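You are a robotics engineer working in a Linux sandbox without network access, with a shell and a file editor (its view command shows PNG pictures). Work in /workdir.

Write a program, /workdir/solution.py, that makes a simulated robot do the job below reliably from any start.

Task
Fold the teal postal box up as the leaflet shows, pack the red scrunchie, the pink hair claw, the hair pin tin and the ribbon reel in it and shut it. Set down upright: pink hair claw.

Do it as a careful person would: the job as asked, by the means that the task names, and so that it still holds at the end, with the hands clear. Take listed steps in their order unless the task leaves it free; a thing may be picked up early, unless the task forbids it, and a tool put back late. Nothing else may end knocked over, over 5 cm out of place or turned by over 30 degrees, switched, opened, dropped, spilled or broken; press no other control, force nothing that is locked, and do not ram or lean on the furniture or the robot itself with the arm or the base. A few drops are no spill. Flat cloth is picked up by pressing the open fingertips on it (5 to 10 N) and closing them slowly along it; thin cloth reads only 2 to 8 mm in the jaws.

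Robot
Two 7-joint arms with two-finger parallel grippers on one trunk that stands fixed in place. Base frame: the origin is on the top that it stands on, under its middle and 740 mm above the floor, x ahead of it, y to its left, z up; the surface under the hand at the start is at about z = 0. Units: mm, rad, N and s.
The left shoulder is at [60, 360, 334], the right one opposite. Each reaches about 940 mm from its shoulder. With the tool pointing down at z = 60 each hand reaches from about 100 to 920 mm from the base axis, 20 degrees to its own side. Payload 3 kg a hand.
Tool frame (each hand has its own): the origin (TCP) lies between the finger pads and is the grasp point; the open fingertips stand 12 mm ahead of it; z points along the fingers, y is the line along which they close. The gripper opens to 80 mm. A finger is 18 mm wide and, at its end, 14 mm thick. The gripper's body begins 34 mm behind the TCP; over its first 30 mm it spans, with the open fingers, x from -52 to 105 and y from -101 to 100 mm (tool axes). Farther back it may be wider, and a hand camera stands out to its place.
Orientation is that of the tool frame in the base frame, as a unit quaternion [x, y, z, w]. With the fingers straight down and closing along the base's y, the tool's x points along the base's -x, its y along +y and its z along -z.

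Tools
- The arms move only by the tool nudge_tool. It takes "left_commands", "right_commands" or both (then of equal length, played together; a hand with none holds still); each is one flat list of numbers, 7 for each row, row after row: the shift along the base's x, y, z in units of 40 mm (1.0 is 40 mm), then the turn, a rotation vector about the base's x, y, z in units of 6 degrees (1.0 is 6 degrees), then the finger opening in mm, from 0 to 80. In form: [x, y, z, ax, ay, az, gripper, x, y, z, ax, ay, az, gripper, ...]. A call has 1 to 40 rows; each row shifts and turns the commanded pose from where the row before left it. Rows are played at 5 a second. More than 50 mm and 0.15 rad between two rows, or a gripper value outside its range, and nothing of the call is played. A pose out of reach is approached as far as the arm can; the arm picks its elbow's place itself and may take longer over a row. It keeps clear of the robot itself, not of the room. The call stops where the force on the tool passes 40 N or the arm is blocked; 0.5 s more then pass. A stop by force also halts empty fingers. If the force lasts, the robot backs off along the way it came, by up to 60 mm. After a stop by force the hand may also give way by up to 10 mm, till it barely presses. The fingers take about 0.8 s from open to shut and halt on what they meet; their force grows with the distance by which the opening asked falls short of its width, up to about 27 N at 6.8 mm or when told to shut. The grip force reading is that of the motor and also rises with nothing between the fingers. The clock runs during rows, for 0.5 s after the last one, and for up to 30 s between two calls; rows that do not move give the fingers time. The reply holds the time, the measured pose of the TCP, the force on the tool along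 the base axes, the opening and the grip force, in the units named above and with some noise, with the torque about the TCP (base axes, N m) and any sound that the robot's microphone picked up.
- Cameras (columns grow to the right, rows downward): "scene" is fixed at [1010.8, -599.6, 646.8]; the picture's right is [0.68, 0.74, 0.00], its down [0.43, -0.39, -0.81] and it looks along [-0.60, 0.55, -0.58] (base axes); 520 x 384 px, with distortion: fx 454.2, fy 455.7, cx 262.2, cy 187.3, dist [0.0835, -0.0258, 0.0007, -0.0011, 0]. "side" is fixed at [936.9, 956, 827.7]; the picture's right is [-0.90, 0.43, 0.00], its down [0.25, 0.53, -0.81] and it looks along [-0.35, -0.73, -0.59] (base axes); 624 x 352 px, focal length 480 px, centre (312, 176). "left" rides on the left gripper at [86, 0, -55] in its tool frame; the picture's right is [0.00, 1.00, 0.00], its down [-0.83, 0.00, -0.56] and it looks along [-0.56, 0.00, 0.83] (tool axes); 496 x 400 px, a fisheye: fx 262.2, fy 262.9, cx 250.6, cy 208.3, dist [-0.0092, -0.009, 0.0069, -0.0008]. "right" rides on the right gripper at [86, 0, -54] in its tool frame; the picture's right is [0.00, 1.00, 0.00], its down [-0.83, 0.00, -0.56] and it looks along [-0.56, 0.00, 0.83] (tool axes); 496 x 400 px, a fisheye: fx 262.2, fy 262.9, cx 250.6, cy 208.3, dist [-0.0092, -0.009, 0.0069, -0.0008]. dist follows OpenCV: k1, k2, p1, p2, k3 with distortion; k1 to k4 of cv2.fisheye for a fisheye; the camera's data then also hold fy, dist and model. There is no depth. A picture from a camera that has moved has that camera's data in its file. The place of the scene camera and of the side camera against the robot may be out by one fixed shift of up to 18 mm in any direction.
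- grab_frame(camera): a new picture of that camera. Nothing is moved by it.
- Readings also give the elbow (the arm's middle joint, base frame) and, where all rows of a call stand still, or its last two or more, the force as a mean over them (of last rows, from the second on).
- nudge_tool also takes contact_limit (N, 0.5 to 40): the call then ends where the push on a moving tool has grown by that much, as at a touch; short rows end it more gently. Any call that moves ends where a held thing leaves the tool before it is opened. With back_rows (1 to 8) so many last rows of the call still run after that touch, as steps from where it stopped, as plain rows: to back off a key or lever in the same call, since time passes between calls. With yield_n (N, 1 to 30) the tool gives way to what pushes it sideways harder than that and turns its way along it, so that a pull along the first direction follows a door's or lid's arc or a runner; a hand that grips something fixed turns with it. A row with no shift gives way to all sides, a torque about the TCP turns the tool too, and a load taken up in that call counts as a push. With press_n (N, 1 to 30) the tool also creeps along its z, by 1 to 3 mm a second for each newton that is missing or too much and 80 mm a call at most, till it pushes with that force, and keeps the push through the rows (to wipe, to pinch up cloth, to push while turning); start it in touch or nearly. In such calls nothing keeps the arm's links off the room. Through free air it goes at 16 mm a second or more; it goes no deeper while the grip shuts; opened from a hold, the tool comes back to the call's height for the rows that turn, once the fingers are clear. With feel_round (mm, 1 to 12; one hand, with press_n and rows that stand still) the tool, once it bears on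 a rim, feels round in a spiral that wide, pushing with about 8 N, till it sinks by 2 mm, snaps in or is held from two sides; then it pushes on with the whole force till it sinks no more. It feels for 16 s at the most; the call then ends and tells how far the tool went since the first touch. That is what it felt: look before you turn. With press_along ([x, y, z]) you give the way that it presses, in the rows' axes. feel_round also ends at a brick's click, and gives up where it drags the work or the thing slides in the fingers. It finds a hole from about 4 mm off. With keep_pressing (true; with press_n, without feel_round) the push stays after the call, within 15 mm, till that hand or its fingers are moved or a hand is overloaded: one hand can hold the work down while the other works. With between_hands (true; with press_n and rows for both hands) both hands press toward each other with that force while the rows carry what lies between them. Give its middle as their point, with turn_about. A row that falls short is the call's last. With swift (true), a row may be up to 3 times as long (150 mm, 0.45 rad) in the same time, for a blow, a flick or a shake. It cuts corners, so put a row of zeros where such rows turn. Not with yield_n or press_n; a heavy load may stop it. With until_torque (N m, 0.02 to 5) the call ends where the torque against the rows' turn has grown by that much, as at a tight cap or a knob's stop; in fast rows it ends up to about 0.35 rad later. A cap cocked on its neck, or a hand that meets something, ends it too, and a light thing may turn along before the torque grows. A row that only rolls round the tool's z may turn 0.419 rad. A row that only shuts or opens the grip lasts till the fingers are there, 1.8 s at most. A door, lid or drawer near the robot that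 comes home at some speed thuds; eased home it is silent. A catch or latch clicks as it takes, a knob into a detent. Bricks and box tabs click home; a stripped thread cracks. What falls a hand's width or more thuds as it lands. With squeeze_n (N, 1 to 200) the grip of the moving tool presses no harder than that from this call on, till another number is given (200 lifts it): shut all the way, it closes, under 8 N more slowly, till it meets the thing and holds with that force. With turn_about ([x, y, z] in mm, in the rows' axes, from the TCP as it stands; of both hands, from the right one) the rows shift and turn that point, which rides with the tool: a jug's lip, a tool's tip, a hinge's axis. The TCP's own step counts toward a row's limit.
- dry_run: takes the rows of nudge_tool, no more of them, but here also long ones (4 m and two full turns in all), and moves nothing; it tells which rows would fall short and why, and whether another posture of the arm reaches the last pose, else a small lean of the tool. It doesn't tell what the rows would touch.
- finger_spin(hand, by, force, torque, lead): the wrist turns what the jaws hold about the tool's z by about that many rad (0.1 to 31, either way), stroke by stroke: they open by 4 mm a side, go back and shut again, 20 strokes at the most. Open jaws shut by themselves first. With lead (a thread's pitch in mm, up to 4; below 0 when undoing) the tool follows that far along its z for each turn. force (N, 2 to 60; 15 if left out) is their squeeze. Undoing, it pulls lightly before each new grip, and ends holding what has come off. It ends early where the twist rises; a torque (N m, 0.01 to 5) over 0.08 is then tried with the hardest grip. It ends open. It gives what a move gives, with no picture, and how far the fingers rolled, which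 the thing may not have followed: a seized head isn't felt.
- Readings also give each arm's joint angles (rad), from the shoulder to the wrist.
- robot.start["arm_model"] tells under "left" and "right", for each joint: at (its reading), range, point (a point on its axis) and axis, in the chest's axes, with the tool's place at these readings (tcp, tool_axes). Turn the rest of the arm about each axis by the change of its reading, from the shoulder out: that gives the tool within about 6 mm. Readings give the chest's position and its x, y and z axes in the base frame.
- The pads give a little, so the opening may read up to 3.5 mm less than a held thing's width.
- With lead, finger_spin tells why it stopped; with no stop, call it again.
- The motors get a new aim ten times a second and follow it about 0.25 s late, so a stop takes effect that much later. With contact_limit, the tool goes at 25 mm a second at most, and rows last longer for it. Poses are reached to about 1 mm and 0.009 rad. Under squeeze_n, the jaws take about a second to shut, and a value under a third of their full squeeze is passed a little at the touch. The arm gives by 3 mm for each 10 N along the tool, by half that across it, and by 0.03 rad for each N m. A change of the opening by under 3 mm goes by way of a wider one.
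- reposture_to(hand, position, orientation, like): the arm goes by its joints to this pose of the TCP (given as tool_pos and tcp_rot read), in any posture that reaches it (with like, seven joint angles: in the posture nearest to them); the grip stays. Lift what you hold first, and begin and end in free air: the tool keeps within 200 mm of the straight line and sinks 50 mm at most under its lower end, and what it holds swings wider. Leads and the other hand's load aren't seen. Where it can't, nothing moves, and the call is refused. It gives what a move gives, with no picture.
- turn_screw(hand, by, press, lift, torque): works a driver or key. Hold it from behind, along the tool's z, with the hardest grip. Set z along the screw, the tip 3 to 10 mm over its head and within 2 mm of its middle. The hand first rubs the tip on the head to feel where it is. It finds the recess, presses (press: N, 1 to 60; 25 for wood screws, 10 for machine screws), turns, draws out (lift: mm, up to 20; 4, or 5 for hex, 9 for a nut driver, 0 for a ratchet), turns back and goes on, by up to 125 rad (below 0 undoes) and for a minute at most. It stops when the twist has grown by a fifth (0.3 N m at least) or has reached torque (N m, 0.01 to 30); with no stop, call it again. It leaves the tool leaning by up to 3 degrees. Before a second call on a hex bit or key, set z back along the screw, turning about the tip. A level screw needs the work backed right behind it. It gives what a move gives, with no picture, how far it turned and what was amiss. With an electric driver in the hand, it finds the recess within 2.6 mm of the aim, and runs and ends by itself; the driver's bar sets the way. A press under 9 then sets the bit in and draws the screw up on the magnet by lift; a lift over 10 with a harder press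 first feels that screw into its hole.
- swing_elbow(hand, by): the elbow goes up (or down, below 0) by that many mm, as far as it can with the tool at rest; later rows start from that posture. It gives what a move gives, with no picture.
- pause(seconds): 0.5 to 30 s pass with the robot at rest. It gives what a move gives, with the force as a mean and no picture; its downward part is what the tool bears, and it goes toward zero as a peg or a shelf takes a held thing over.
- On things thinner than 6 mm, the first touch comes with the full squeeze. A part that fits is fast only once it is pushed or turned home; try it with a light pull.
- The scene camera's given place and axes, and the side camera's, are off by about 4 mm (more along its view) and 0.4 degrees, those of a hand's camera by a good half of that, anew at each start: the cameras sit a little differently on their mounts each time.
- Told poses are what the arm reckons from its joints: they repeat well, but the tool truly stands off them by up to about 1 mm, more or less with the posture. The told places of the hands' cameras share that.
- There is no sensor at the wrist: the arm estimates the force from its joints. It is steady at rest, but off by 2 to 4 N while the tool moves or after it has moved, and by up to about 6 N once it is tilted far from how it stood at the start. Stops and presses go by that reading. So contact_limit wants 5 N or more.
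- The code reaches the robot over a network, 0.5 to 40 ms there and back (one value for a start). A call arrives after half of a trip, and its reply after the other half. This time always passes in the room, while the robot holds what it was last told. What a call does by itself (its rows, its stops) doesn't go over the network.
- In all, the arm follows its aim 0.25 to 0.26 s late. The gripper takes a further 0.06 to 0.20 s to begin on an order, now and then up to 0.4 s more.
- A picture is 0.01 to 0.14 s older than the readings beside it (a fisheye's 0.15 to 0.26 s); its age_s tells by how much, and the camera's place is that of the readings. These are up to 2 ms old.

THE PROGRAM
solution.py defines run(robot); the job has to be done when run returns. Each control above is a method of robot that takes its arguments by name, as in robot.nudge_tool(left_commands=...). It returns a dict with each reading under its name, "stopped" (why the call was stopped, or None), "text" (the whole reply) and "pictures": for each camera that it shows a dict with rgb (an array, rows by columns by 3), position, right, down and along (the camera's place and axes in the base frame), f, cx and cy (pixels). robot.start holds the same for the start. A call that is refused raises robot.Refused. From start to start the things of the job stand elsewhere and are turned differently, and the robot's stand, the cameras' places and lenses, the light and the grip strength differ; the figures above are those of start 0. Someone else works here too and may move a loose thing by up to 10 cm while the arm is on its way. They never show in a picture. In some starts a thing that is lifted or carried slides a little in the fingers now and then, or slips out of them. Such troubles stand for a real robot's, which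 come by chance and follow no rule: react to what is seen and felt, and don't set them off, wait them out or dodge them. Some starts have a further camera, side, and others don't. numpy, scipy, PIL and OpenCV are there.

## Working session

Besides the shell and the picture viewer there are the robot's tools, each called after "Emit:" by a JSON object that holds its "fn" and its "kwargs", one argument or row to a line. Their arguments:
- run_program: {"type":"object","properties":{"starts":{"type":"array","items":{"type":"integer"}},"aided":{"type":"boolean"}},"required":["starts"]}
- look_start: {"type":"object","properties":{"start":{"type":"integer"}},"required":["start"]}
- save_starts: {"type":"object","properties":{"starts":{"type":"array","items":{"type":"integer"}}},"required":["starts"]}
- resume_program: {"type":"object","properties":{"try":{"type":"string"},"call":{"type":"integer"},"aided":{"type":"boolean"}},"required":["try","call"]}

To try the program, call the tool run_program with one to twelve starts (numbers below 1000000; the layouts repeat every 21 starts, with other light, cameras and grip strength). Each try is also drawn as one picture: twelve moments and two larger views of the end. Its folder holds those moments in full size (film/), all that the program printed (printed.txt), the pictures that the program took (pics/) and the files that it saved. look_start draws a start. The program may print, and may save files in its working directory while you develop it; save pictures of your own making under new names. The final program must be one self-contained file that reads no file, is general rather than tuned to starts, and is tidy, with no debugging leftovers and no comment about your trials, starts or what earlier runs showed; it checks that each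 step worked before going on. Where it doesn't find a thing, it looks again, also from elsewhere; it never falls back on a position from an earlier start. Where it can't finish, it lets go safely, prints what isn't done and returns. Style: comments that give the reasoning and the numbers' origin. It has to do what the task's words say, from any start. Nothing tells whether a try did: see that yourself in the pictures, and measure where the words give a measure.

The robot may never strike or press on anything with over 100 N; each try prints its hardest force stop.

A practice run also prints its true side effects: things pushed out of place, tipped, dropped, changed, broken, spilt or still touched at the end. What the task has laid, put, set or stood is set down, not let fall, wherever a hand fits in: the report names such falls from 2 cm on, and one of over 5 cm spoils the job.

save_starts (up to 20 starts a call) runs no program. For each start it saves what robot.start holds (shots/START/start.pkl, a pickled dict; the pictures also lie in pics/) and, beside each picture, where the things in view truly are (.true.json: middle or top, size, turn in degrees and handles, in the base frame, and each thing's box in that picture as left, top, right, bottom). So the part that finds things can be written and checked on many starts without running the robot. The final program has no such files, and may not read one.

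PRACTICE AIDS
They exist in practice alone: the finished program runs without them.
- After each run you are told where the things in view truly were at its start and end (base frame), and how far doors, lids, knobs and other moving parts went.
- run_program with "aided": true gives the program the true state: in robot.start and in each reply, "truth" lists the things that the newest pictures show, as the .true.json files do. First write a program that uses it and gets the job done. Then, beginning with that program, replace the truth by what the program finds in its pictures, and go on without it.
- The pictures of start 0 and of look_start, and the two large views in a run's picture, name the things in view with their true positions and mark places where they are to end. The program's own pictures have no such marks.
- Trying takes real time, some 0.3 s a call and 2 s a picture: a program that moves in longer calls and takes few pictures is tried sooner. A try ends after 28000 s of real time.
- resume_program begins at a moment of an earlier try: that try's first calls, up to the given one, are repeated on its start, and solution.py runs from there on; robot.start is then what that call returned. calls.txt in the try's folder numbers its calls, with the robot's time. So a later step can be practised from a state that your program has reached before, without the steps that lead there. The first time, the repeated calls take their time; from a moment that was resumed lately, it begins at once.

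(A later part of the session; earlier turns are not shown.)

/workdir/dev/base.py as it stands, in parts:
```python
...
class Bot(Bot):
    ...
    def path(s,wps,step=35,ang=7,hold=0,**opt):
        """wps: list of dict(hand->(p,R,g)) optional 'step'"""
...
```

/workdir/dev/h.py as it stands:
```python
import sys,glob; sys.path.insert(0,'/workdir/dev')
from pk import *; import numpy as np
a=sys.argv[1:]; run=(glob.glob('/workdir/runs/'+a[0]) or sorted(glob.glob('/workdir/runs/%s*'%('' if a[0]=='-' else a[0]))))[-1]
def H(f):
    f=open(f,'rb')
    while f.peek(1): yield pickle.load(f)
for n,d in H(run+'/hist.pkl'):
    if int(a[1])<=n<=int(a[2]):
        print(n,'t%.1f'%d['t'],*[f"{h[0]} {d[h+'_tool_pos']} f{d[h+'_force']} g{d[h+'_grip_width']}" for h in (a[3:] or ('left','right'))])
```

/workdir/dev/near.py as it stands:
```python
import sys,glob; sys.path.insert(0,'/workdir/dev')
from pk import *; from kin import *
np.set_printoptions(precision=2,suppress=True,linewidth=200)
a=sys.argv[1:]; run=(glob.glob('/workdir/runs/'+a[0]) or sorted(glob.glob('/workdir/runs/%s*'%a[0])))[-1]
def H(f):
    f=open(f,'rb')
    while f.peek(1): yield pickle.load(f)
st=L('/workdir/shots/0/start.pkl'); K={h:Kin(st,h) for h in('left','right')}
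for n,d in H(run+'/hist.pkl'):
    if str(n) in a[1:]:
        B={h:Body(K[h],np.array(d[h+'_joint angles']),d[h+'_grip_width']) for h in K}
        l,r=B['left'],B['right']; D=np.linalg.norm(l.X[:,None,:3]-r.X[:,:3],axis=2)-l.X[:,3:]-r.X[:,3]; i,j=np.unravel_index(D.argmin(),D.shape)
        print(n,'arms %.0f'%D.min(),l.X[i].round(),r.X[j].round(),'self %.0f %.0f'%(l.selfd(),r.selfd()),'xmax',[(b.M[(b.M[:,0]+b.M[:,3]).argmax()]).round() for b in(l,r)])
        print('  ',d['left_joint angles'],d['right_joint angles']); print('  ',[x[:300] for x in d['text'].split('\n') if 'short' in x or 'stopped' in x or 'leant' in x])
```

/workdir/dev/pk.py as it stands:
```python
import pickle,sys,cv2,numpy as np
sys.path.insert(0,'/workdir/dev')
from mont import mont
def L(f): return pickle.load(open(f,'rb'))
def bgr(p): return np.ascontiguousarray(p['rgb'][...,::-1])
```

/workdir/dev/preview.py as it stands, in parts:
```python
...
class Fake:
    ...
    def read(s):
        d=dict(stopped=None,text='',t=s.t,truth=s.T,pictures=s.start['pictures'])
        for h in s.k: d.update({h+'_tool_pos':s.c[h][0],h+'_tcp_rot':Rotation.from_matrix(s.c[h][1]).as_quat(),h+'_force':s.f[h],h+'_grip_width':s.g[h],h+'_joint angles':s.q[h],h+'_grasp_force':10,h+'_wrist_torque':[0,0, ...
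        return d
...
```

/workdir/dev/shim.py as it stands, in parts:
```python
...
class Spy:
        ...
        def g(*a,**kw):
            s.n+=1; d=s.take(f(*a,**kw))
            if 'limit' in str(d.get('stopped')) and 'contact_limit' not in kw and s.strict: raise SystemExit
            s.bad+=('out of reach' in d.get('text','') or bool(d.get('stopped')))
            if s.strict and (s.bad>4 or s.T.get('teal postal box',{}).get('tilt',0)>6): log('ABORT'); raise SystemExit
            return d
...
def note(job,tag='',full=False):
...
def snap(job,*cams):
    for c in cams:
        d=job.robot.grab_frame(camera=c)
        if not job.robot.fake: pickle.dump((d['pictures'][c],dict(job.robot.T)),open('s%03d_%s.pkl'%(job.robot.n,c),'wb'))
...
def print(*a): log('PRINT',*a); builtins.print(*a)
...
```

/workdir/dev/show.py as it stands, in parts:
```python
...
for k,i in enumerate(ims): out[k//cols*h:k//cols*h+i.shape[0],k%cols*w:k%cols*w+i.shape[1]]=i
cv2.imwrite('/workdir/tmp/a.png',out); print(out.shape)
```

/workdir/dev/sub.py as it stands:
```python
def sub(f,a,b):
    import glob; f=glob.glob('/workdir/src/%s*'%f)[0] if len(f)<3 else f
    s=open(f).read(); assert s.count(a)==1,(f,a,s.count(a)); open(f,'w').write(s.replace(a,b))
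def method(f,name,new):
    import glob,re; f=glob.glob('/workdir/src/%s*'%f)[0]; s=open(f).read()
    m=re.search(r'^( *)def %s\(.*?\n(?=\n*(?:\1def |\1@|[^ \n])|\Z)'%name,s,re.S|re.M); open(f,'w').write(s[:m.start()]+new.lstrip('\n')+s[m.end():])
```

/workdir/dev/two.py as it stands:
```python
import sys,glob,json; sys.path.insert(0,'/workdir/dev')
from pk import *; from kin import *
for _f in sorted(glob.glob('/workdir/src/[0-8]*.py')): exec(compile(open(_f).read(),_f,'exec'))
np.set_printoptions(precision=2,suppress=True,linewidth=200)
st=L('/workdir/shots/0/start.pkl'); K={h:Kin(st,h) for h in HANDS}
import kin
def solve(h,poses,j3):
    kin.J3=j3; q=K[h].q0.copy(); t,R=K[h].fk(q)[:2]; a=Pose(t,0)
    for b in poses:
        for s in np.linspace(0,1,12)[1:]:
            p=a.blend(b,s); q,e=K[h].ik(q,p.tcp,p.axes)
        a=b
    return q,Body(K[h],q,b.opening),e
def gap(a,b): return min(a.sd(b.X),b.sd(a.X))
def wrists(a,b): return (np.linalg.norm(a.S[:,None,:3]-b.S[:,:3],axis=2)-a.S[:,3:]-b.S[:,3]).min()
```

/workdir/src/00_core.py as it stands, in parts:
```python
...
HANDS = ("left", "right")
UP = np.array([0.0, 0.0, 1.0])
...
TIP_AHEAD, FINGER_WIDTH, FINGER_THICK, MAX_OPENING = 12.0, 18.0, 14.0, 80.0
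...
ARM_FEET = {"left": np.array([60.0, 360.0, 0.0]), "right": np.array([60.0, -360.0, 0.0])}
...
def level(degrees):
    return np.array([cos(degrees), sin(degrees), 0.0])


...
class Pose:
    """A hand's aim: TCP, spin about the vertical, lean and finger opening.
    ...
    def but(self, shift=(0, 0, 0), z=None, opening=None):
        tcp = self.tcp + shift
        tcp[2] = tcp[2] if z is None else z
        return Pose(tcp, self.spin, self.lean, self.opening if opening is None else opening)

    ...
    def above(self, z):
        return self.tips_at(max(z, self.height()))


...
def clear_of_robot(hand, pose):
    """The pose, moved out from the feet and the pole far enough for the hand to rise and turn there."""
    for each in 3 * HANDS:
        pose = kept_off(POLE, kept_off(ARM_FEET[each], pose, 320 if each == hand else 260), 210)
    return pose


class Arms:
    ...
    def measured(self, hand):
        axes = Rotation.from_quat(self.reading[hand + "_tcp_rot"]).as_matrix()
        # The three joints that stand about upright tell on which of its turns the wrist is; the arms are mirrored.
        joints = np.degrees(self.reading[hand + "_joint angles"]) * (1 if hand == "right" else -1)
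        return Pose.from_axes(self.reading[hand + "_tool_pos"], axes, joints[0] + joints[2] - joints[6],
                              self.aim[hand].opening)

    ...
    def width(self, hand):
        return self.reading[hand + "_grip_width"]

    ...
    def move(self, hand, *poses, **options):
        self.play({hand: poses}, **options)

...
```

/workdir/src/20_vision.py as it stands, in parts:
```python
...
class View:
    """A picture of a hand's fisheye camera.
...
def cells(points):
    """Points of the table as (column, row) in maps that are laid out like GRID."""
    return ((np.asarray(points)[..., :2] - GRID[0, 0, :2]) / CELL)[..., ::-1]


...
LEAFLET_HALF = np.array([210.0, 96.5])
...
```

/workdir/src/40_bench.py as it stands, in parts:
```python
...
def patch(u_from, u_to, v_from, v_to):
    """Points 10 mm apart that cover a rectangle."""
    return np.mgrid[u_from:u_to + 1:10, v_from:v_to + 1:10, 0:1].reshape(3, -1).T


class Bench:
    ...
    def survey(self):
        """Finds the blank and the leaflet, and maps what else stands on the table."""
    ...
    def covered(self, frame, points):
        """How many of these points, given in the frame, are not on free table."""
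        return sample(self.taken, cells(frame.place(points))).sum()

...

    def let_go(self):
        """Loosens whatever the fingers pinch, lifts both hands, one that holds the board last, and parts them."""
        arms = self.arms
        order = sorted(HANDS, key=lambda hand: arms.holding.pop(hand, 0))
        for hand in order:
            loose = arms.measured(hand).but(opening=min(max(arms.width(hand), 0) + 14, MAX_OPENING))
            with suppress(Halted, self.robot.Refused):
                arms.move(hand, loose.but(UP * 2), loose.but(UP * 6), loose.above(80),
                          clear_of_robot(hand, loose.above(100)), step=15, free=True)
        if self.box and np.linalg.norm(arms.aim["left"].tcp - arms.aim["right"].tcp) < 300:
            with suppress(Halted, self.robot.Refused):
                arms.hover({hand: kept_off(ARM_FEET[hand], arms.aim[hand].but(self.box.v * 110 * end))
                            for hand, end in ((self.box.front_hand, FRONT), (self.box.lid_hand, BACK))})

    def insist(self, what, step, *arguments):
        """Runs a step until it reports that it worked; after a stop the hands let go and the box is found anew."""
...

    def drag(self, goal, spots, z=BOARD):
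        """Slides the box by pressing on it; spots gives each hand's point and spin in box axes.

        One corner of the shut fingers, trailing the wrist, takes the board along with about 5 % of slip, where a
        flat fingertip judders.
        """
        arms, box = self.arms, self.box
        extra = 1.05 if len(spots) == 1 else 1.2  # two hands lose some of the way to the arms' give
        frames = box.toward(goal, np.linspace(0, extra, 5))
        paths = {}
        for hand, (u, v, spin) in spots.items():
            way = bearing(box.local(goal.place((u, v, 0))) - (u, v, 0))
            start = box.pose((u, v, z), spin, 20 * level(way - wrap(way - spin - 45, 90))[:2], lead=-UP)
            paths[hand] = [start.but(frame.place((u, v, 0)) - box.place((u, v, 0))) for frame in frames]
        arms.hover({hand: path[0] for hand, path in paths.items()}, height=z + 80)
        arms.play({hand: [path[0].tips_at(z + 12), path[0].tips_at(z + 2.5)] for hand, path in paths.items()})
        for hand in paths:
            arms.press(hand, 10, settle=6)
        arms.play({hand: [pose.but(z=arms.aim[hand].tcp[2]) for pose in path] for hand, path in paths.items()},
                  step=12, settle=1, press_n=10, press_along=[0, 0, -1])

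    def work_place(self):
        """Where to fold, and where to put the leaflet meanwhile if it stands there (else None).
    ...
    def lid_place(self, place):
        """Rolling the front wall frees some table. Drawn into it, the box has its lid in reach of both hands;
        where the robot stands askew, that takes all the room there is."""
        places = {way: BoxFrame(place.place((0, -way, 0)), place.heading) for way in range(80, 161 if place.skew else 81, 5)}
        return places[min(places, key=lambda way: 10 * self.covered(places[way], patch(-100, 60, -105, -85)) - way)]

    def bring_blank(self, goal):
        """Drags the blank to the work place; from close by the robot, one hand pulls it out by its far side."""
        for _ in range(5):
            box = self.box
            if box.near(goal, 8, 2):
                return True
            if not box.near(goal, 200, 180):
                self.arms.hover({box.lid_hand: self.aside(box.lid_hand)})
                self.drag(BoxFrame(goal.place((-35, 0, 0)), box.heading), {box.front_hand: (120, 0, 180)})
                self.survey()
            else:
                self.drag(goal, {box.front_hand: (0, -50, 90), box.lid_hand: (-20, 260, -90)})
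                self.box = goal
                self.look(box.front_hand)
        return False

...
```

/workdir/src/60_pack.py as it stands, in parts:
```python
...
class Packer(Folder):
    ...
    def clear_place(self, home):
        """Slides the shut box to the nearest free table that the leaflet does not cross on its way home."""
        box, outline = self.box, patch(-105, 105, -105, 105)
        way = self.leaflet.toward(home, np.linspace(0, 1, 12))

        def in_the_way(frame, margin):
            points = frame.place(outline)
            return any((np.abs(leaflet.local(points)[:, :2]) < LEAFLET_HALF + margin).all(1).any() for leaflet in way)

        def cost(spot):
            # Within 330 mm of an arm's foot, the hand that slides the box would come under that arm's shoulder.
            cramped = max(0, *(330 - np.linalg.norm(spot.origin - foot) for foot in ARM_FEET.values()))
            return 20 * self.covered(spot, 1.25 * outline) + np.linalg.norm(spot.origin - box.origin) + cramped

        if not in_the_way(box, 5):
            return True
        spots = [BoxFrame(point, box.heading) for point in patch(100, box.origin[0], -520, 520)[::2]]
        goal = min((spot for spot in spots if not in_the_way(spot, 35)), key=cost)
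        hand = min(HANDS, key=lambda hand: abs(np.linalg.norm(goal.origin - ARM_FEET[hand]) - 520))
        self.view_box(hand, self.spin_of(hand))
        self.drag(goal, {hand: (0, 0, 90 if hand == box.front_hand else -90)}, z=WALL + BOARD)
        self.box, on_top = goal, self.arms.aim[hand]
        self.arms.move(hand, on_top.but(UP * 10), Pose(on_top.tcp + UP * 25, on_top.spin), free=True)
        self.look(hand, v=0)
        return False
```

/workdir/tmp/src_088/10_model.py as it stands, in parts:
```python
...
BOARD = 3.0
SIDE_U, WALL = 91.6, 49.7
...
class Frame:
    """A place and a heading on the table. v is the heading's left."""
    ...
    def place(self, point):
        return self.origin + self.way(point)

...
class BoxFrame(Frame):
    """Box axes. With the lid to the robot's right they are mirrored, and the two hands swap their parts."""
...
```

```bash
cd /workdir && for f in runs/0[89]*/log.txt runs/10*/log.txt; do s=$(echo $f | sed 's/.*start\([0-9]*\).*/\1/'); grep "look:clear_place" $f | tail -1 | sed "s|^|$((s%21)) $f |" ; done | sort -n | cut -c1-110; python3 dev/near.py 103_start111 460 461 462; python3 dev/h.py 103_start111 452 466
```

```text
2 runs/080_start2/log.txt #27 t769 look:clear_place 0.60 box 489 260 179.6 err 0.4 -2.4 0.3  
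2 runs/081_start2/log.txt #8 t767 look:clear_place 0.59 box 208 -20 -179.7 err 1.4 -2.1 0.3  
2 runs/093_start44/log.txt #451 t946 look:clear_place 0.66 box 207 -39 179.5 err 2.4 -1.4 -0.1  
2 runs/100_start107/log.txt #469 t1001 look:clear_place 0.61 box 211 -40 -179.9 err 1.1 -1.2 0.3  
6 runs/093_start6/log.txt #465 t964 look:clear_place 0.63 box 124 -143 178.5 err 0.9 -3.3 -1.3  
6 runs/098_start48/log.txt #445 t934 look:clear_place 0.61 box 123 -141 179.8 err -1.4 -2.5 0.6  
7 runs/098_start49/log.txt #438 t928 look:clear_place 0.62 box 219 -71 179.7 err 0.5 -2.1 0.3  
7 runs/103_start112/log.txt #442 t945 look:clear_place 0.63 box 219 -69 -179.9 err 2.1 -2.8 0.2  
10 runs/088_start10/log.txt #473 t976 look:clear_place 0.61 box 164 -101 179.9 err -0.2 -1.5 -0.3  
10 runs/103_start115/log.txt #483 t978 look:clear_place 0.63 box 164 -81 -179.9 err 1.8 -2.0 0.6  
16 runs/084_start37/log.txt #475 t970 look:clear_place 0.63 box 432 -490 -179.8 err 2.4 -0.5 0.1  
16 runs/103_start100/log.txt #447 t943 look:clear_place 0.62 box 430 -495 -179.6 err 2.4 4.5 0.3  
18 runs/098_start60/log.txt #438 t916 look:clear_place 0.66 box 228 -59 179.1 err -0.6 -1.5 0.4  
18 runs/100_start102/log.txt #482 t1016 look:clear_place 0.62 box 218 -49 180.0 err -0.6 -0.7 -0.3  
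20 runs/098_start62/log.txt #443 t940 look:clear_place 0.63 box 229 -59 179.9 err -0.0 -2.5 0.2  
20 runs/100_start104/log.txt #460 t968 look:clear_place 0.64 box 228 -60 179.7 err 0.7 -2.0 0.2  
460 arms 203 [441. -32. 294.  47.] [ 419. -286.  466.   58.] self 299 256 xmax [array([591.,  -5., 115.,   0.]), array([ 612., -326.,  364.,    0.])]
   [0.361, 0.52, 0.33, 2.147, -0.909, 0.656, -0.15] [0.279, -0.194, -0.253, 2.487, -0.063, 0.848, -1.491]
   []
461 arms 43 [  88. -191.  258.   54.] [  60. -360.  254.   75.] self 304 256 xmax [array([212., 164., 552.,  62.]), array([ 612., -326.,  364.,    0.])]
   [0.894, 0.553, 0.586, 2.15, -0.754, 0.908, 0.463] [0.279, -0.194, -0.253, 2.487, -0.063, 0.848, -1.491]
   ["left hand out of reach, approached as far as the arm can: row 37 (row 37: the arm would meet the robot's body; short by 4.0 mm and 0.0 rad)"]
462 arms 43 [  88. -191.  259.   54.] [  60. -360.  254.   75.] self 304 256 xmax [array([212., 164., 553.,  62.]), array([ 612., -326.,  364.,    0.])]
   [0.892, 0.552, 0.588, 2.15, -0.749, 0.911, 0.457] [0.279, -0.194, -0.253, 2.487, -0.063, 0.848, -1.491]
   ['left hand out of reach, approached as far as the arm can: row 1 (row 1: the arm would meet the other arm; short by 6.0 mm and 0.0 rad)', 'the right upper arm leant on something, up to 6 N', 'stopped in row 1 (left hand): the arm was blocked (hand on something outside); the commanded pose is now the measured one']
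452 t944.5 l [512.4, 298.8, 257.8] f[-1.1, -2.0, 2.4] g59.5 r [487.0, -269.6, 263.7] f[1.7, -0.3, -0.5] g79.5
454 t947.3 l [512.8, 297.6, 256.9] f[-0.8, -0.5, 1.5] g59.5 r [489.1, 30.6, 263.5] f[1.3, -1.9, -0.5] g79.5
456 t951.2 l [489.8, -20.5, 263.1] f[-1.5, 0.2, 0.9] g79.5 r [510.4, -349.2, 258.1] f[0.5, 0.2, 0.0] g79.5
458 t953.0 l [499.8, 26.9, 149.1] f[-1.8, 1.0, 2.4] g0.0 r [510.4, -348.8, 258.1] f[1.1, -1.0, -0.2] g79.5
459 t954.1 l [499.8, 27.0, 71.9] f[-1.1, 0.7, 1.2] g0.0 r [510.4, -349.0, 258.1] f[0.7, -1.5, -0.1] g79.5
460 t956.0 l [500.4, 26.7, 63.1] f[-4.8, 0.7, 9.4] g0.0 r [510.4, -348.9, 258.1] f[0.4, -1.4, 0.0] g79.5
461 t963.9 l [137.8, -140.7, 62.9] f[2.9, 3.4, 9.6] g0.0 r [510.4, -348.8, 258.1] f[0.7, -0.7, -0.2] g79.5
462 t964.5 l [137.8, -141.2, 64.1] f[-0.5, 2.5, 3.6] g0.0 r [510.4, -348.8, 258.1] f[0.4, -0.9, -0.4] g79.5
463 t965.2 l [137.8, -141.2, 64.1] f[-0.6, 2.4, 3.6] g0.0 r [510.4, -348.8, 258.1] f[0.3, -0.7, -0.3] g79.5
464 t966.1 l [138.4, -141.1, 65.1] f[2.4, -0.2, 8.7] g13.2 r [510.4, -348.9, 258.1] f[0.5, -1.1, -0.3] g79.5
465 t966.9 l [138.4, -141.1, 65.1] f[2.4, -0.4, 8.9] g13.2 r [510.4, -348.9, 258.1] f[0.4, -1.2, -0.5] g79.5
466 t968.2 l [138.4, -141.1, 65.0] f[2.0, -0.2, 9.2] g13.2 r [510.0, -348.8, 258.7] f[0.3, 0.0, -1.1] g79.5
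```

View /workdir/runs/103_start111/film.png

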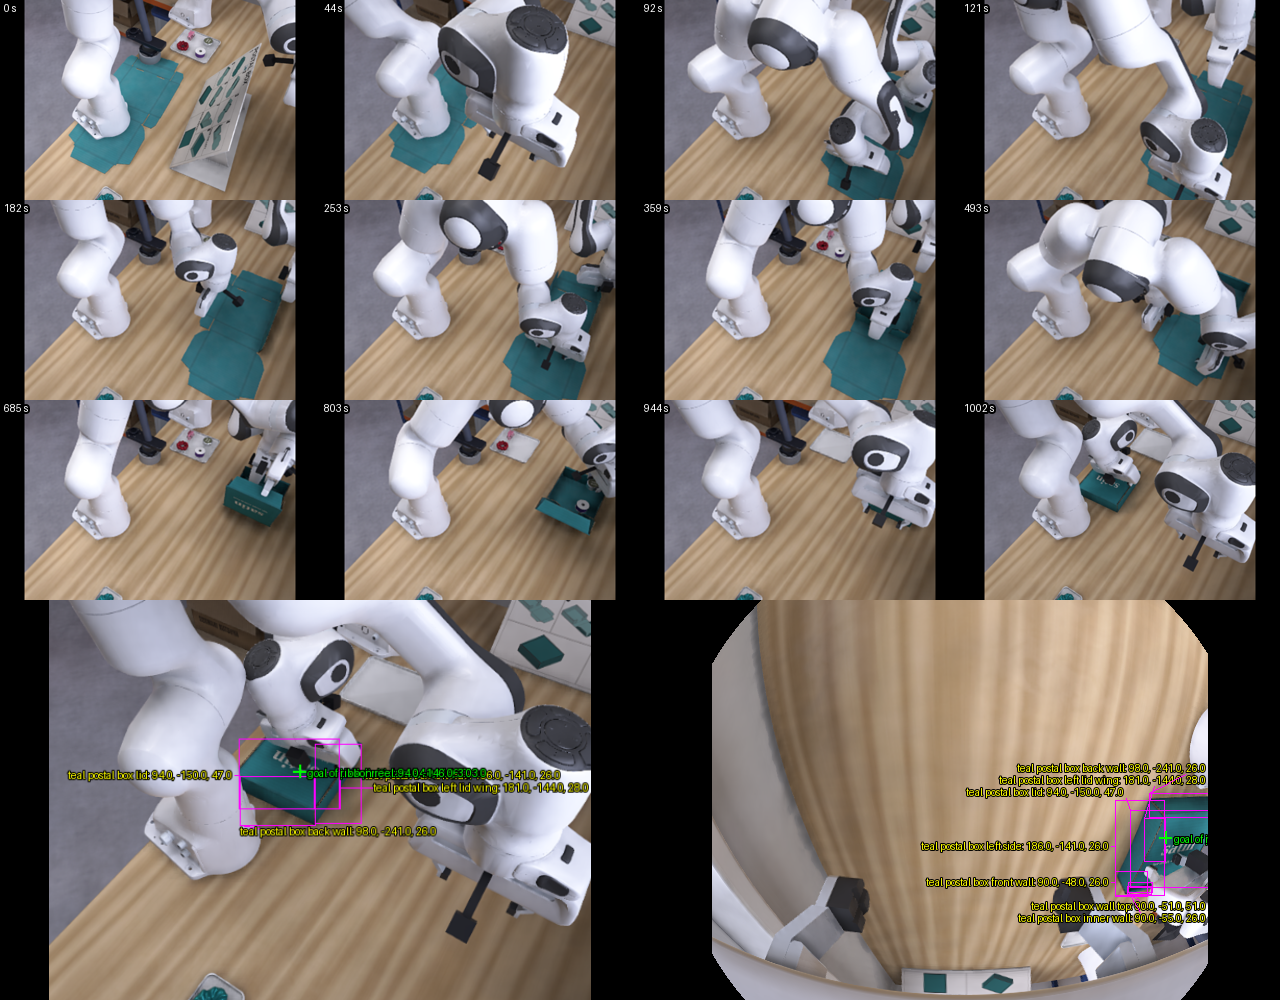

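```bash
cd /workdir && ls runs/103_start111/s*.pkl | head -24 | xargs -n1 basename | tr '\n' ' '; grep -n "cal \|bring" runs/103_start111/log.txt | cut -c1-90; grep -n "GRID\|def cells\|LEAFLET_HALF" src/20_vision.py src/30_goods.py | head
```

```text
s002_left.pkl s003_right.pkl s005_left.pkl s006_right.pkl s014_left.pkl s015_right.pkl s017_left.pkl s018_right.pkl s025_left.pkl s026_right.pkl s028_left.pkl s029_right.pkl s036_left.pkl s043_left.pkl s045_right.pkl s047_right.pkl s049_right.pkl s051_left.pkl s053_left.pkl s055_left.pkl s057_left.pkl s074_left.pkl s081_left.pkl s085_right.pkl 1:  cal [  64.3 -176.1    0. ] 185.5 0.99 1.00 0.99 0.98 [ 1.8 -0.3 -3.6 -0.   0.1  0.2] [
2:  cal [375.2 -84.5   0. ] 187.0 0.99 0.98 0.99 1.00 [ 1.6 -1.1 -3.5 -0.1  0.1  0.2] [ 1.
3:#36 t83 look:bring_blank 0.99 box 481 -47 -175.8 err 2.6 -1.3 -0.0  
4:#43 t95 look:bring_blank 0.98 box 487 -50 -178.9 err 3.6 -1.1 -0.1  
5:  cal [484.3 -50.9   0. ] 181.3 0.99 1.00 0.99 1.00 0.99 0.93 [ 1.5 -0.6 -2.  -0.2 -0.1 
src/20_vision.py:64:GRID = np.stack(np.meshgrid(np.arange(-400, 1300, CELL), np.arange(-1100, 1100, CELL), [0.0], indexing="ij"),
src/20_vision.py:68:def cells(points):
src/20_vision.py:69:    """Points of the table as (column, row) in maps that are laid out like GRID."""
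src/20_vision.py:70:    return ((np.asarray(points)[..., :2] - GRID[0, 0, :2]) / CELL)[..., ::-1]
src/20_vision.py:75:    seen = np.clip(sum(sample(view.evidence(), view.project(GRID)) for view in views), -1, 1)
src/20_vision.py:86:            best = (score, BoxFrame(GRID[row + half, column + half], heading))
src/20_vision.py:183:LEAFLET_HALF = np.array([210.0, 96.5])
src/20_vision.py:227:    return (share > 0) & (share < 1) & (np.abs(met[..., 0]) < LEAFLET_HALF[0]) & (met[..., 2] < LEAFLET_TOP[2])
```

```bash
cd /workdir && cat > dev/spots.py <<'E'
import sys,re; sys.path.insert(0,'/workdir/dev')
from two import *
ims=[]
class Got(Exception): pass
for run in sys.argv[1:]:
    F=sorted(glob.glob('/workdir/runs/%s/s[0-9]*t.pkl'%run))
    class J(Packer):
        def __init__(s): s.mounts={h:np.zeros(6) for h in HANDS}; s.goods=None; s.k=0; s.angles={}
        def look_round(s,shift=0): return [View(L(f)[0],s.mounts['left' if 'left' in f else 'right']) for f in F[s.k:s.k+4]]
        def view_box(s,*a): pass
        def spin_of(s,h): return 0
        def drag(s,goal,spots,**k): raise Got(goal,spots)
    j=J(); j.survey(); home=j.leaflet; place,stand=j.work_place(); lp=j.lid_place(place); j.k=8; j.survey(); j.box=lp
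    try: j.clear_place(home)
    except Got as g: goal,spots=g.args
    print(run,lp.origin[:2],goal.origin[:2],spots,[round(np.linalg.norm(goal.origin-f)) for f in ARM_FEET.values()])
    im=np.repeat((255-120*j.taken).astype(np.uint8)[...,None],3,2).copy()
    def rect(f,h,c): cv2.polylines(im,[np.round(cells(f.place([(h[0]*a,h[1]*b,0) for a,b in((1,1),(1,-1),(-1,-1),(-1,1))]))).astype(np.int32)],True,c)
    rect(home,LEAFLET_HALF,(255,0,0)); rect(j.leaflet,LEAFLET_HALF,(255,0,255)); rect(goal,(95,98),(0,0,255)); rect(lp,(95,98),(0,160,0))
    for f in ARM_FEET.values(): cv2.circle(im,tuple(map(int,cells(f))),4,(0,0,0),-1)
    ims.append(im[40:260,60:-60][::-1,::-1])
while len(ims)%3: ims.append(ims[0]*0)
cv2.imwrite('/workdir/tmp/a.png',cv2.resize(np.vstack([np.hstack(ims[i:i+3]) for i in range(0,len(ims),3)]),None,fx=1.4,fy=1.4))
E
python3 dev/spots.py 103_start111 103_start6 103_start100 103_start112 103_start115 100_start107 100_start102 100_start104
```

```text
103_start111 [490.  30.] [ 140. -140.] {'left': (0, 0, 90)} [506, 234]
103_start6 [480.  30.] [ 140. -140.] {'left': (0, 0, 90)} [506, 234]
103_start100 [430.  30.] [ 430. -470.] {'right': (0, 0, -90)} [909, 386]
103_start112 [485.  30.] [230. -70.] {'left': (0, 0, 90)} [462, 336]
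103_start115 [485.  30.] [180. -80.] {'left': (0, 0, 90)} [456, 305]
100_start107 [485.  30.] [220. -40.] {'left': (0, 0, 90)} [431, 358]
100_start102 [480.  30.] [230. -50.] {'left': (0, 0, 90)} [444, 354]
100_start104 [485.  30.] [240. -60.] {'left': (0, 0, 90)} [457, 350]
```

View /workdir/tmp/a.png

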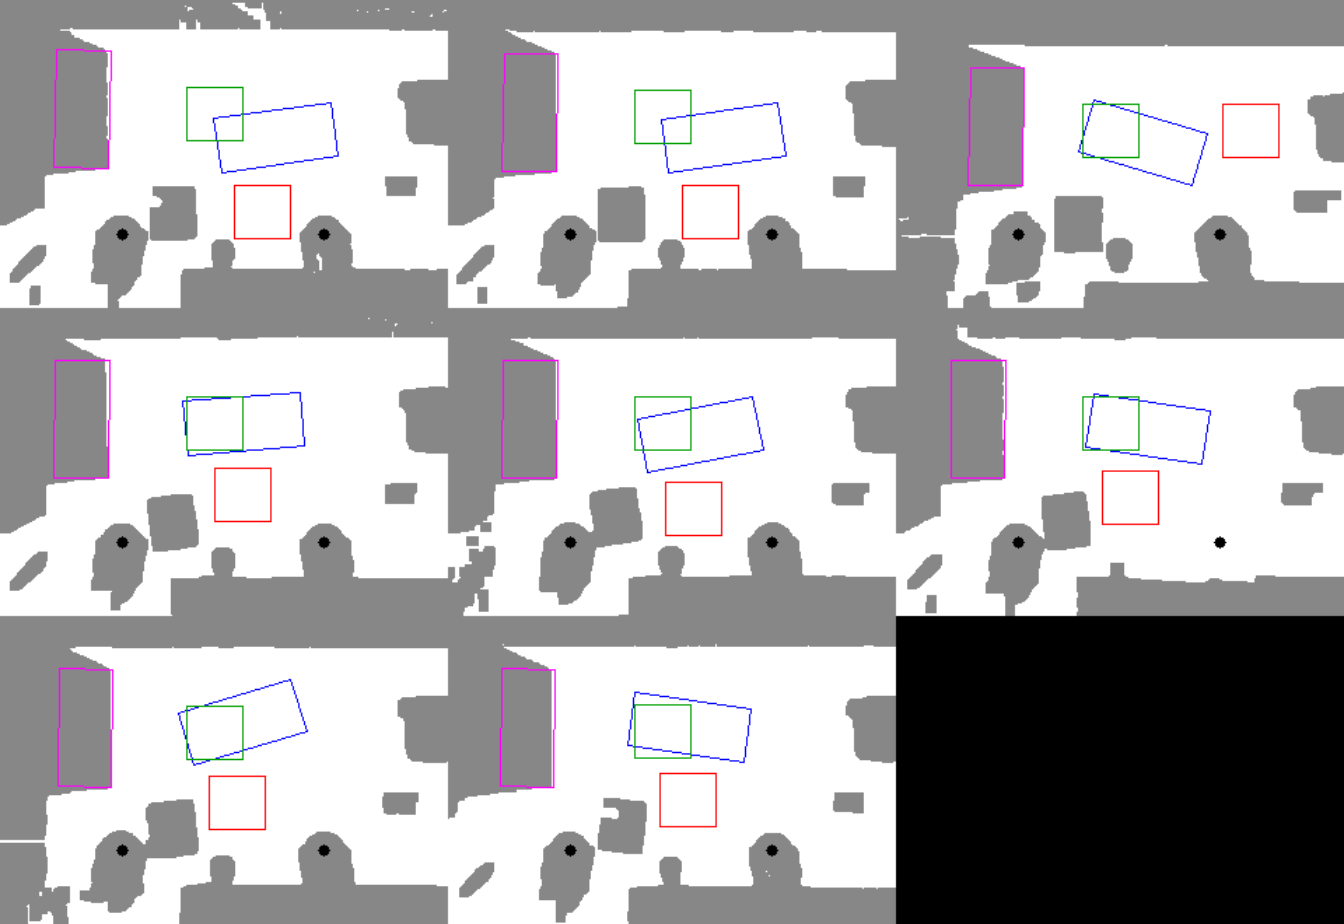

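```bash
cd /workdir && python3 - <<'E'
import sys; sys.path.insert(0,'dev')
from sub import *
sub('60','not in_the_way(spot, 35)','not in_the_way(spot, 18)')
sub('60','box.origin) + cramped','box.origin) + 2 * cramped')
sub('60','patch(100, box.origin[0], -520, 520)[::2]','patch(120, box.origin[0], -520, 520)[::2]')
sub('60','z=WALL + BOARD)','z=WALL + BOARD, lean=10)')
sub('40','def drag(self, goal, spots, z=BOARD):','def drag(self, goal, spots, z=BOARD, lean=20):')
sub('40','spin, 20 * level(way','spin, lean * level(way')
sub('40','''    def let_go(self):''','''    def lift_clear(self, hand):
        arms = self.arms
        loose = arms.measured(hand).but(opening=min(max(arms.width(hand), 0) + 14, MAX_OPENING))
        try:
            arms.move(hand, loose.but(UP * 2), loose.but(UP * 6), loose.above(80),
                      clear_of_robot(hand, loose.above(100)), step=15, free=True)
        except OutOfReach:
            # Under the other arm's shoulder, a hand has to come out before it can rise.
            out = clear_of_robot(hand, Pose(arms.aim[hand].tcp + UP * 8, loose.spin, opening=loose.opening))
            arms.move(hand, out, out.above(100), step=15, free=True)

    def let_go(self):''')
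sub('40','''            loose = arms.measured(hand).but(opening=min(max(arms.width(hand), 0) + 14, MAX_OPENING))
            with suppress(Halted, self.robot.Refused):
                arms.move(hand, loose.but(UP * 2), loose.but(UP * 6), loose.above(80),
                          clear_of_robot(hand, loose.above(100)), step=15, free=True)
''','''            with suppress(Halted, self.robot.Refused):
                self.lift_clear(hand)
''')
E
python3 dev/spots.py 103_start111 103_start6 103_start100 103_start112 103_start115 100_start107 100_start102 100_start104; python3 dev/state 103_start111 452
```

```text
103_start111 [490.  30.] [ 160. -120.] {'left': (0, 0, 90)} [490, 260]
103_start6 [480.  30.] [ 160. -140.] {'left': (0, 0, 90)} [510, 242]
103_start100 [430.  30.] [ 420. -440.] {'right': (0, 0, -90)} [877, 369]
103_start112 [485.  30.] [250. -70.] {'left': (0, 0, 90)} [470, 347]
103_start115 [485.  30.] [180. -40.] {'left': (0, 0, 90)} [418, 342]
100_start107 [485.  30.] [230. -50.] {'left': (0, 0, 90)} [444, 354]
100_start102 [480.  30.] [250. -50.] {'left': (0, 0, 90)} [452, 364]
100_start104 [485.  30.] [260. -60.] {'left': (0, 0, 90)} [465, 361]
    job.mounts['left'][:]=[1.45, -0.555, -2.03, -0.181, -0.083, 0.102]
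    job.mounts['right'][:]=[-0.192, 0.272, -0.098, -0.141, 0.217, -0.045]
    job.box=BoxFrame([490.03, 27.88, 0.0],179.49); job.angles={('side', 1): 90.0, ('side', -1): 90.0, ('ear', 1, -1): 90.0, ('ear', -1, -1): 90.0, ('ear', 1, 1): 93.3, ('ear', -1, 1): 91.2, 'front': 90.0, 'rim': 90.0, 'inner': 90.0, ('wing', -1): 90.2, ('wing', 1): 91.8, 'flap': 75.1, 'back': 52.0, 'lid': 57.0}; box=job.box; F,K=box.front_hand,box.lid_hand
```

```bash
cd /workdir && python3 - <<'E'
import sys; sys.path.insert(0,'dev')
from sub import *
sub('60','not in_the_way(spot, 18)','not in_the_way(spot, 30)')
sub('60','box.origin) + 2 * cramped','box.origin) + 5 * cramped')
sub('60','patch(120, box.origin[0], -520, 520)[::2]','patch(120, box.origin[0], -580, 580)[::2]')
E
python3 dev/spots.py 103_start111 103_start6 098_start48 103_start100 103_start112 103_start115 088_start10 100_start107 100_start102
```

```text
103_start111 [490.  30.] [130. -50.] {'left': (0, 0, 90)} [416, 318]
103_start6 [480.  30.] [ 140. -100.] {'left': (0, 0, 90)} [467, 272]
098_start48 [485.  30.] [ 140. -100.] {'left': (0, 0, 90)} [467, 272]
103_start100 [430.  30.] [ 420. -460.] {'right': (0, 0, -90)} [896, 374]
103_start112 [485.  30.] [230. -50.] {'left': (0, 0, 90)} [444, 354]
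103_start115 [485.  30.] [180. -60.] {'left': (0, 0, 90)} [437, 323]
088_start10 [485.  30.] [170. -30.] {'left': (0, 0, 90)} [405, 348]
100_start107 [485.  30.] [220. -40.] {'left': (0, 0, 90)} [431, 358]
100_start102 [480.  30.] [240. -60.] {'left': (0, 0, 90)} [457, 350]
```

View /workdir/tmp/a.png

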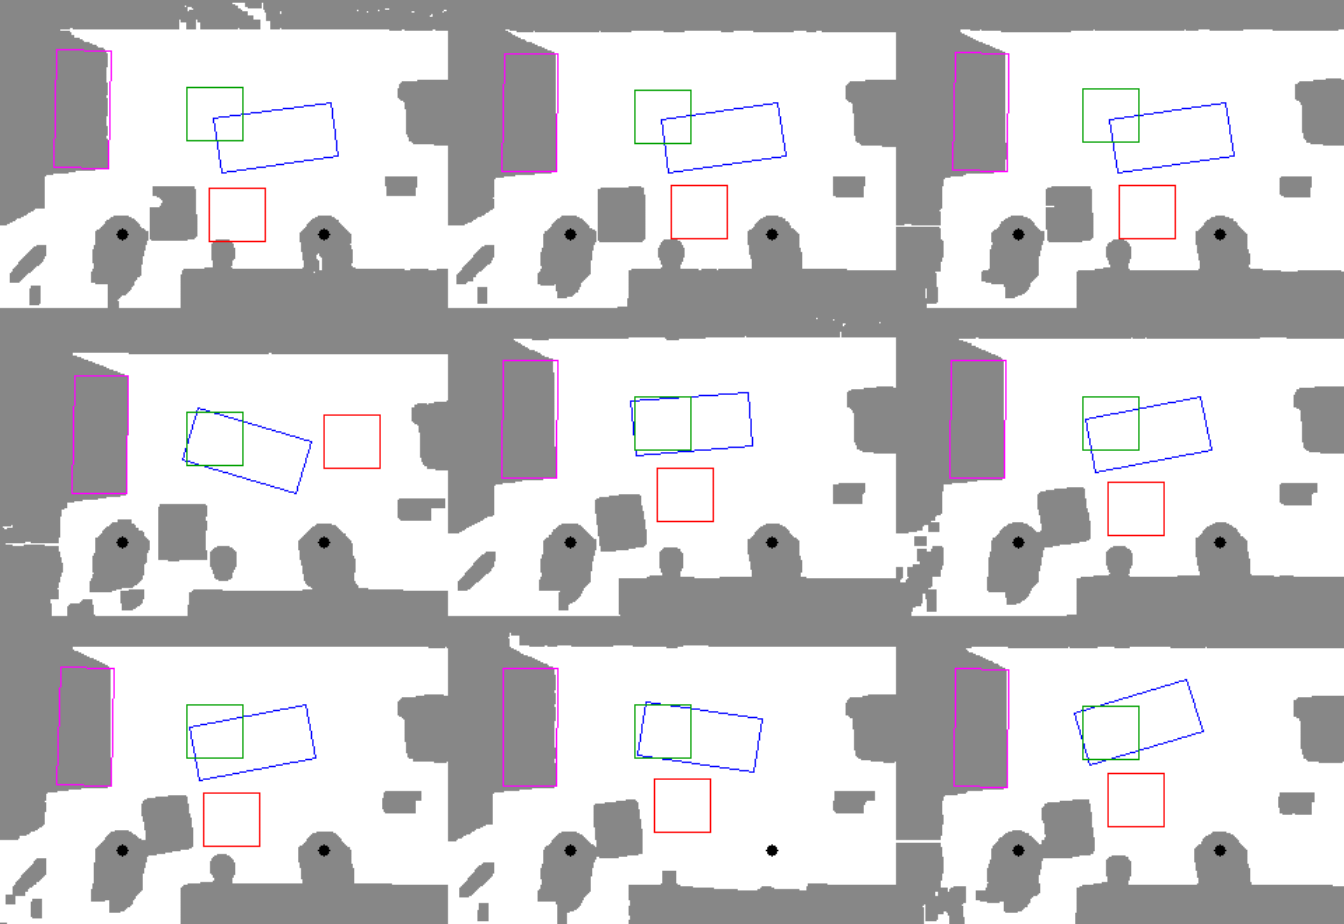

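```bash
cd /workdir && python3 - <<'E'
import sys; sys.path.insert(0,'dev')
from sub import *
sub('60','not in_the_way(spot, 30)','not in_the_way(spot, 25)')
sub('60','''20 * self.covered(spot, 1.25 * outline) + np.linalg.norm(spot.origin - box.origin) + 5 * cramped''','''200 * self.covered(spot, 1.15 * outline) + np.linalg.norm(spot.origin - box.origin) + 2 * cramped''')
sub('40','extra = 1.05 if len','extra = 1.0 if len')
sub('40','with about 5 % of slip, where a\n        flat fingertip judders','with little slip, where a flat\n        fingertip judders')
sub('40','goal.place((-35, 0, 0))','goal.place((-18, 0, 0))')
E
python3 dev/spots.py 103_start111 103_start6 098_start48 103_start100 103_start112 103_start115 088_start10 100_start107 100_start102
python3 - <<'E'
import sys; sys.path.insert(0,'/workdir/dev'); sys.argv=['x','103_start111']
exec(open('/workdir/dev/spots.py').read().split("    im=np.repeat")[0])
import zlib,base64
t=base64.b64encode(zlib.compress(j.taken.astype(np.uint8).tobytes())).decode()
open('/workdir/tmp/b4','w').write(f"""    import zlib,base64
    job.mounts['left'][:]=[1.45, -0.555, -2.03, -0.181, -0.083, 0.102]
    job.mounts['right'][:]=[-0.192, 0.272, -0.098, -0.141, 0.217, -0.045]
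    job.box=BoxFrame([490.03, 27.88, 0.0],179.49); job.angles={{('side', 1): 92.0, ('side', -1): 92.0, ('ear', 1, -1): 90.0, ('ear', -1, -1): 90.0, ('ear', 1, 1): 93.3, ('ear', -1, 1): 91.2, 'front': 90.0, 'rim': 90.0, 'inner': 90.0, ('wing', -1): 90.2, ('wing', 1): 91.8, 'flap': 75.1, 'back': 90.0, 'lid': 90.0}}
    job.taken=np.frombuffer(zlib.decompress(base64.b64decode({t!r})),np.uint8).reshape({j.taken.shape})*1.0
    job.leaflet=Frame({j.leaflet.origin.tolist()},{j.leaflet.heading}); home=Frame({home.origin.tolist()},{home.heading}); job.robot.strict=False
    if a.aim['left'].tcp[0]<200: job.let_go()
    else:
        job.insist('clear',job.clear_place,home); job.insist('back',job.carry_leaflet,home)
    snap(job,'scene'); note(job,'end',True)
""")
E
sh dev/mk < tmp/b4
```

```text
103_start111 [490.  30.] [ 150. -150.] {'left': (0, 0, 90)} [518, 228]
103_start6 [480.  30.] [ 150. -150.] {'left': (0, 0, 90)} [518, 228]
098_start48 [485.  30.] [ 150. -150.] {'left': (0, 0, 90)} [518, 228]
103_start100 [430.  30.] [ 420. -460.] {'right': (0, 0, -90)} [896, 374]
103_start112 [485.  30.] [240. -60.] {'left': (0, 0, 90)} [457, 350]
103_start115 [485.  30.] [180. -60.] {'left': (0, 0, 90)} [437, 323]
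088_start10 [485.  30.] [180. -60.] {'left': (0, 0, 90)} [437, 323]
100_start107 [485.  30.] [230. -30.] {'left': (0, 0, 90)} [425, 371]
100_start102 [480.  30.] [240. -40.] {'left': (0, 0, 90)} [439, 367]
103_start111 [490.  30.] [ 150. -150.] {'left': (0, 0, 90)} [518, 228]
```

Emit:
{"fn": "resume_program", "kwargs": {
  "try": "103_start111",
  "call": 455,
  "aided": true
}}

```text
start 111: the program ran to its end; ended at 1000 s after 23 calls; force stops 1, the hardest at 40 N; side effects: none; picture: runs/104_start111/film.png
truly, at the start (base frame, mm): teal postal box middle [65.0, -174.0, 2.0], turned -175.0 degrees; red scrunchie middle [99.0, 132.0, 14.0], its own corners [[76.0, 148.0, 14.0], [79.0, 112.0, 13.0], [122.0, 114.0, 13.0], [121.0, 148.0, 14.0]], 72% lying open; teal postal box inside top [66.0, -176.0, 3.0], turned -175.0 degrees; pink hair claw middle [99.0, 214.0, 19.0], turned -90.0 degrees; hair pin tin middle [189.0, 214.0, 14.0], turned -90.0 degrees; ribbon reel middle [189.0, 132.0, 15.0], turned -90.0 degrees; box leaflet middle [408.0, -185.0, 133.0], turned -81.0 degrees
truly, at the end (base frame, mm): teal postal box middle [150.0, -153.0, 2.0], turned -180.0 degrees; red scrunchie middle [115.0, -190.0, 12.0], its own corners [[132.0, -168.0, 13.0], [96.0, -170.0, 13.0], [97.0, -214.0, 12.0], [130.0, -213.0, 13.0]], 72% lying open; teal postal box inside top [150.0, -155.0, 3.0], turned -180.0 degrees; pink hair claw middle [116.0, -114.0, 18.0], turned -44.0 degrees; hair pin tin middle [186.0, -115.0, 13.0], turned -169.0 degrees; ribbon reel middle [188.0, -185.0, 14.0], turned -84.0 degrees; left window handle middle [829.0, 185.0, 607.0], turned to 0.0 degrees (shut 0.0, open 90.0); box leaflet middle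 [406.0, -185.0, 133.0], turned -82.0 degrees
truly, parts that move: left window handle turns from 0 (shut) to 90 (open) degrees: 0 at the start, 0 to 0 on the way, 0 at the end; teal postal box left side turns from 90 (shut) to 0 (open) degrees: 0 at the start, -0.2 to 139.3 on the way, 89.7 at the end; teal postal box left back ear turns from 90 (shut) to 0 (open) degrees: 0 at the start, -9.9 to 163.2 on the way, 90.4 at the end; teal postal box left front ear turns from 90 (shut) to 0 (open) degrees: -0 at the start, -9.9 to 147.2 on the way, 89.6 at the end; teal postal box left lid wing turns from 90 (shut) to 0 (open) degrees: 0 at the start, 0 to 153.8 on the way, 91.5 at the end; teal postal box back wall turns from 90 (shut) to 0 (open) degrees: -0 at the start, -1 to 88.4 on the way, 87.6 at the end; teal postal box front wall turns from 90 (shut) to 0 (open) degrees: -0 at the start, -0.2 to 90.5 on the way, 89.4 at the end; teal postal box wall top turns from 90 (shut) to 0 (open) degrees: -0 at the start, -0.3 to 97.7 on the way, 89.8 at the end
```

Emit:
{"fn": "resume_program", "kwargs": {
  "try": "103_start111",
  "call": 463,
  "aided": true
}}

```text
start 111: the program ran to its end; ended at 970 s after 5 calls; force stops 0; side effects: none; picture: runs/105_start111/film.png
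truly, at the start (base frame, mm): teal postal box middle [65.0, -174.0, 2.0], turned -175.0 degrees; red scrunchie middle [99.0, 132.0, 14.0], its own corners [[76.0, 148.0, 14.0], [79.0, 112.0, 13.0], [122.0, 114.0, 13.0], [121.0, 148.0, 14.0]], 72% lying open; teal postal box inside top [66.0, -176.0, 3.0], turned -175.0 degrees; pink hair claw middle [99.0, 214.0, 19.0], turned -90.0 degrees; hair pin tin middle [189.0, 214.0, 14.0], turned -90.0 degrees; ribbon reel middle [189.0, 132.0, 15.0], turned -90.0 degrees; box leaflet middle [408.0, -185.0, 133.0], turned -81.0 degrees
truly, at the end (base frame, mm): teal postal box inside top [119.0, -143.0, 3.0], turned 180.0 degrees; teal postal box lid middle [119.0, -148.0, 49.0], turned to 93.5 degrees (shut 90.0, open 0.0); teal postal box wall top middle [119.0, -48.0, 51.0], turned to 89.8 degrees (shut 90.0, open 0.0); teal postal box left lid wing middle [205.0, -146.0, 30.0], turned to 91.5 degrees (shut 90.0, open 0.0); teal postal box inner wall middle [119.0, -52.0, 26.0], turned to 89.3 degrees (shut 90.0, open 0.0); teal postal box left side middle [211.0, -142.0, 26.0], turned to 89.7 degrees (shut 90.0, open 0.0); teal postal box front wall middle [119.0, -44.0, 26.0], turned to 89.4 degrees (shut 90.0, open 0.0); teal postal box right side middle [28.0, -141.0, 26.0], turned to 91.2 degrees (shut 90.0, open 0.0); teal postal box left back ear middle [183.0, -235.0, 26.0], turned to 89.5 degrees (shut 90.0, open 0.0); teal postal box back wall middle [119.0, -239.0, 26.0], turned to 87.5 degrees (shut 90.0, open 0.0); order tray middle [140.0, 174.0, 6.0], turned -89.0 degrees; satin scarf middle [483.0, -717.0, 19.0], its own corners [[441.0, -650.0, 0.0], [405.0, -784.0, 0.0], [609.0, -835.0, 5.0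], [561.0, -606.0, 0.0]], 33% lying open
truly, parts that move: teal postal box lid turns from 90 (shut) to 0 (open) degrees: 93.6 at the start, 93.5 to 94.5 on the way, 93.5 at the end; teal postal box wall top turns from 90 (shut) to 0 (open) degrees: 89.9 at the start, 89.8 to 89.9 on the way, 89.8 at the end; teal postal box left lid wing turns from 90 (shut) to 0 (open) degrees: 91.6 at the start, 91.5 to 91.6 on the way, 91.5 at the end; teal postal box right lid wing turns from 90 (shut) to 0 (open) degrees: 92.9 at the start, 92.9 to 92.9 on the way, 92.9 at the end; teal postal box inner wall turns from 90 (shut) to 0 (open) degrees: 89.3 at the start, 89.3 to 89.3 on the way, 89.3 at the end; teal postal box front wall turns from 90 (shut) to 0 (open) degrees: 89.4 at the start, 89.4 to 89.4 on the way, 89.4 at the end; teal postal box left side turns from 90 (shut) to 0 (open) degrees: 89.7 at the start, 89.7 to 89.7 on the way, 89.7 at the end; teal postal box right side turns from 90 (shut) to 0 (open) degrees: 91.2 at the start, 91.2 to 91.2 on the way, 91.2 at the end
```

```bash
cd /workdir && cut -c1-200 runs/104*/log.txt runs/105*/log.txt; python3 dev/near.py 104_start111 6 7 | grep arms | cut -c1-100
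```

```text
  elbow 9 left [0.5 0.2 0.9] [ 1.1  0.1  0.4 -0.1] 1.7s
#10 t970 look:clear_place 0.63 box 152 -150 -179.8 err 1.3 -3.4 -0.1  
#23 t999 end box 150 -153 0.3 LS90 RS91 LFE90 LBE90 FW89 WT90 IW89 BW88 LID94 LW92 RW93 FL85 |F 372 -377 416.0 f -3 -1 2 g80 |K 369 75 417.2 f 1 1 -1 g80
  TXT 1 left hand out of reach, approached as far as the arm can: row 2 (row 2: the arm would meet the other arm; short by 4.0 mm and 0.0 rad)
  TXT 1 the left wrist leant on something, up to 11 N
  TXT 2 left hand out of reach, approached as far as the arm can: row 1 (row 1: the arm would meet the other arm; short by 10.0 mm and 0.0 rad)
  TXT 2 the left wrist leant on something, up to 10 N
  TXT 3 the left wrist leant on something, up to 10 N
#5 t970 end  |F -342 146 98.0 f -1 -1 1 g14 |K 24 376 245.8 f 0 0 0 g80
6 arms 78 [ 139. -169.  264.   54.] [  60. -360.  254.   75.] self 290 254 xmax [array([221., 183., 
7 arms 111 [ 147. -195.  168.    0.] [  60. -360.  174.   75.] self 274 254 xmax [array([227., 211.,
```

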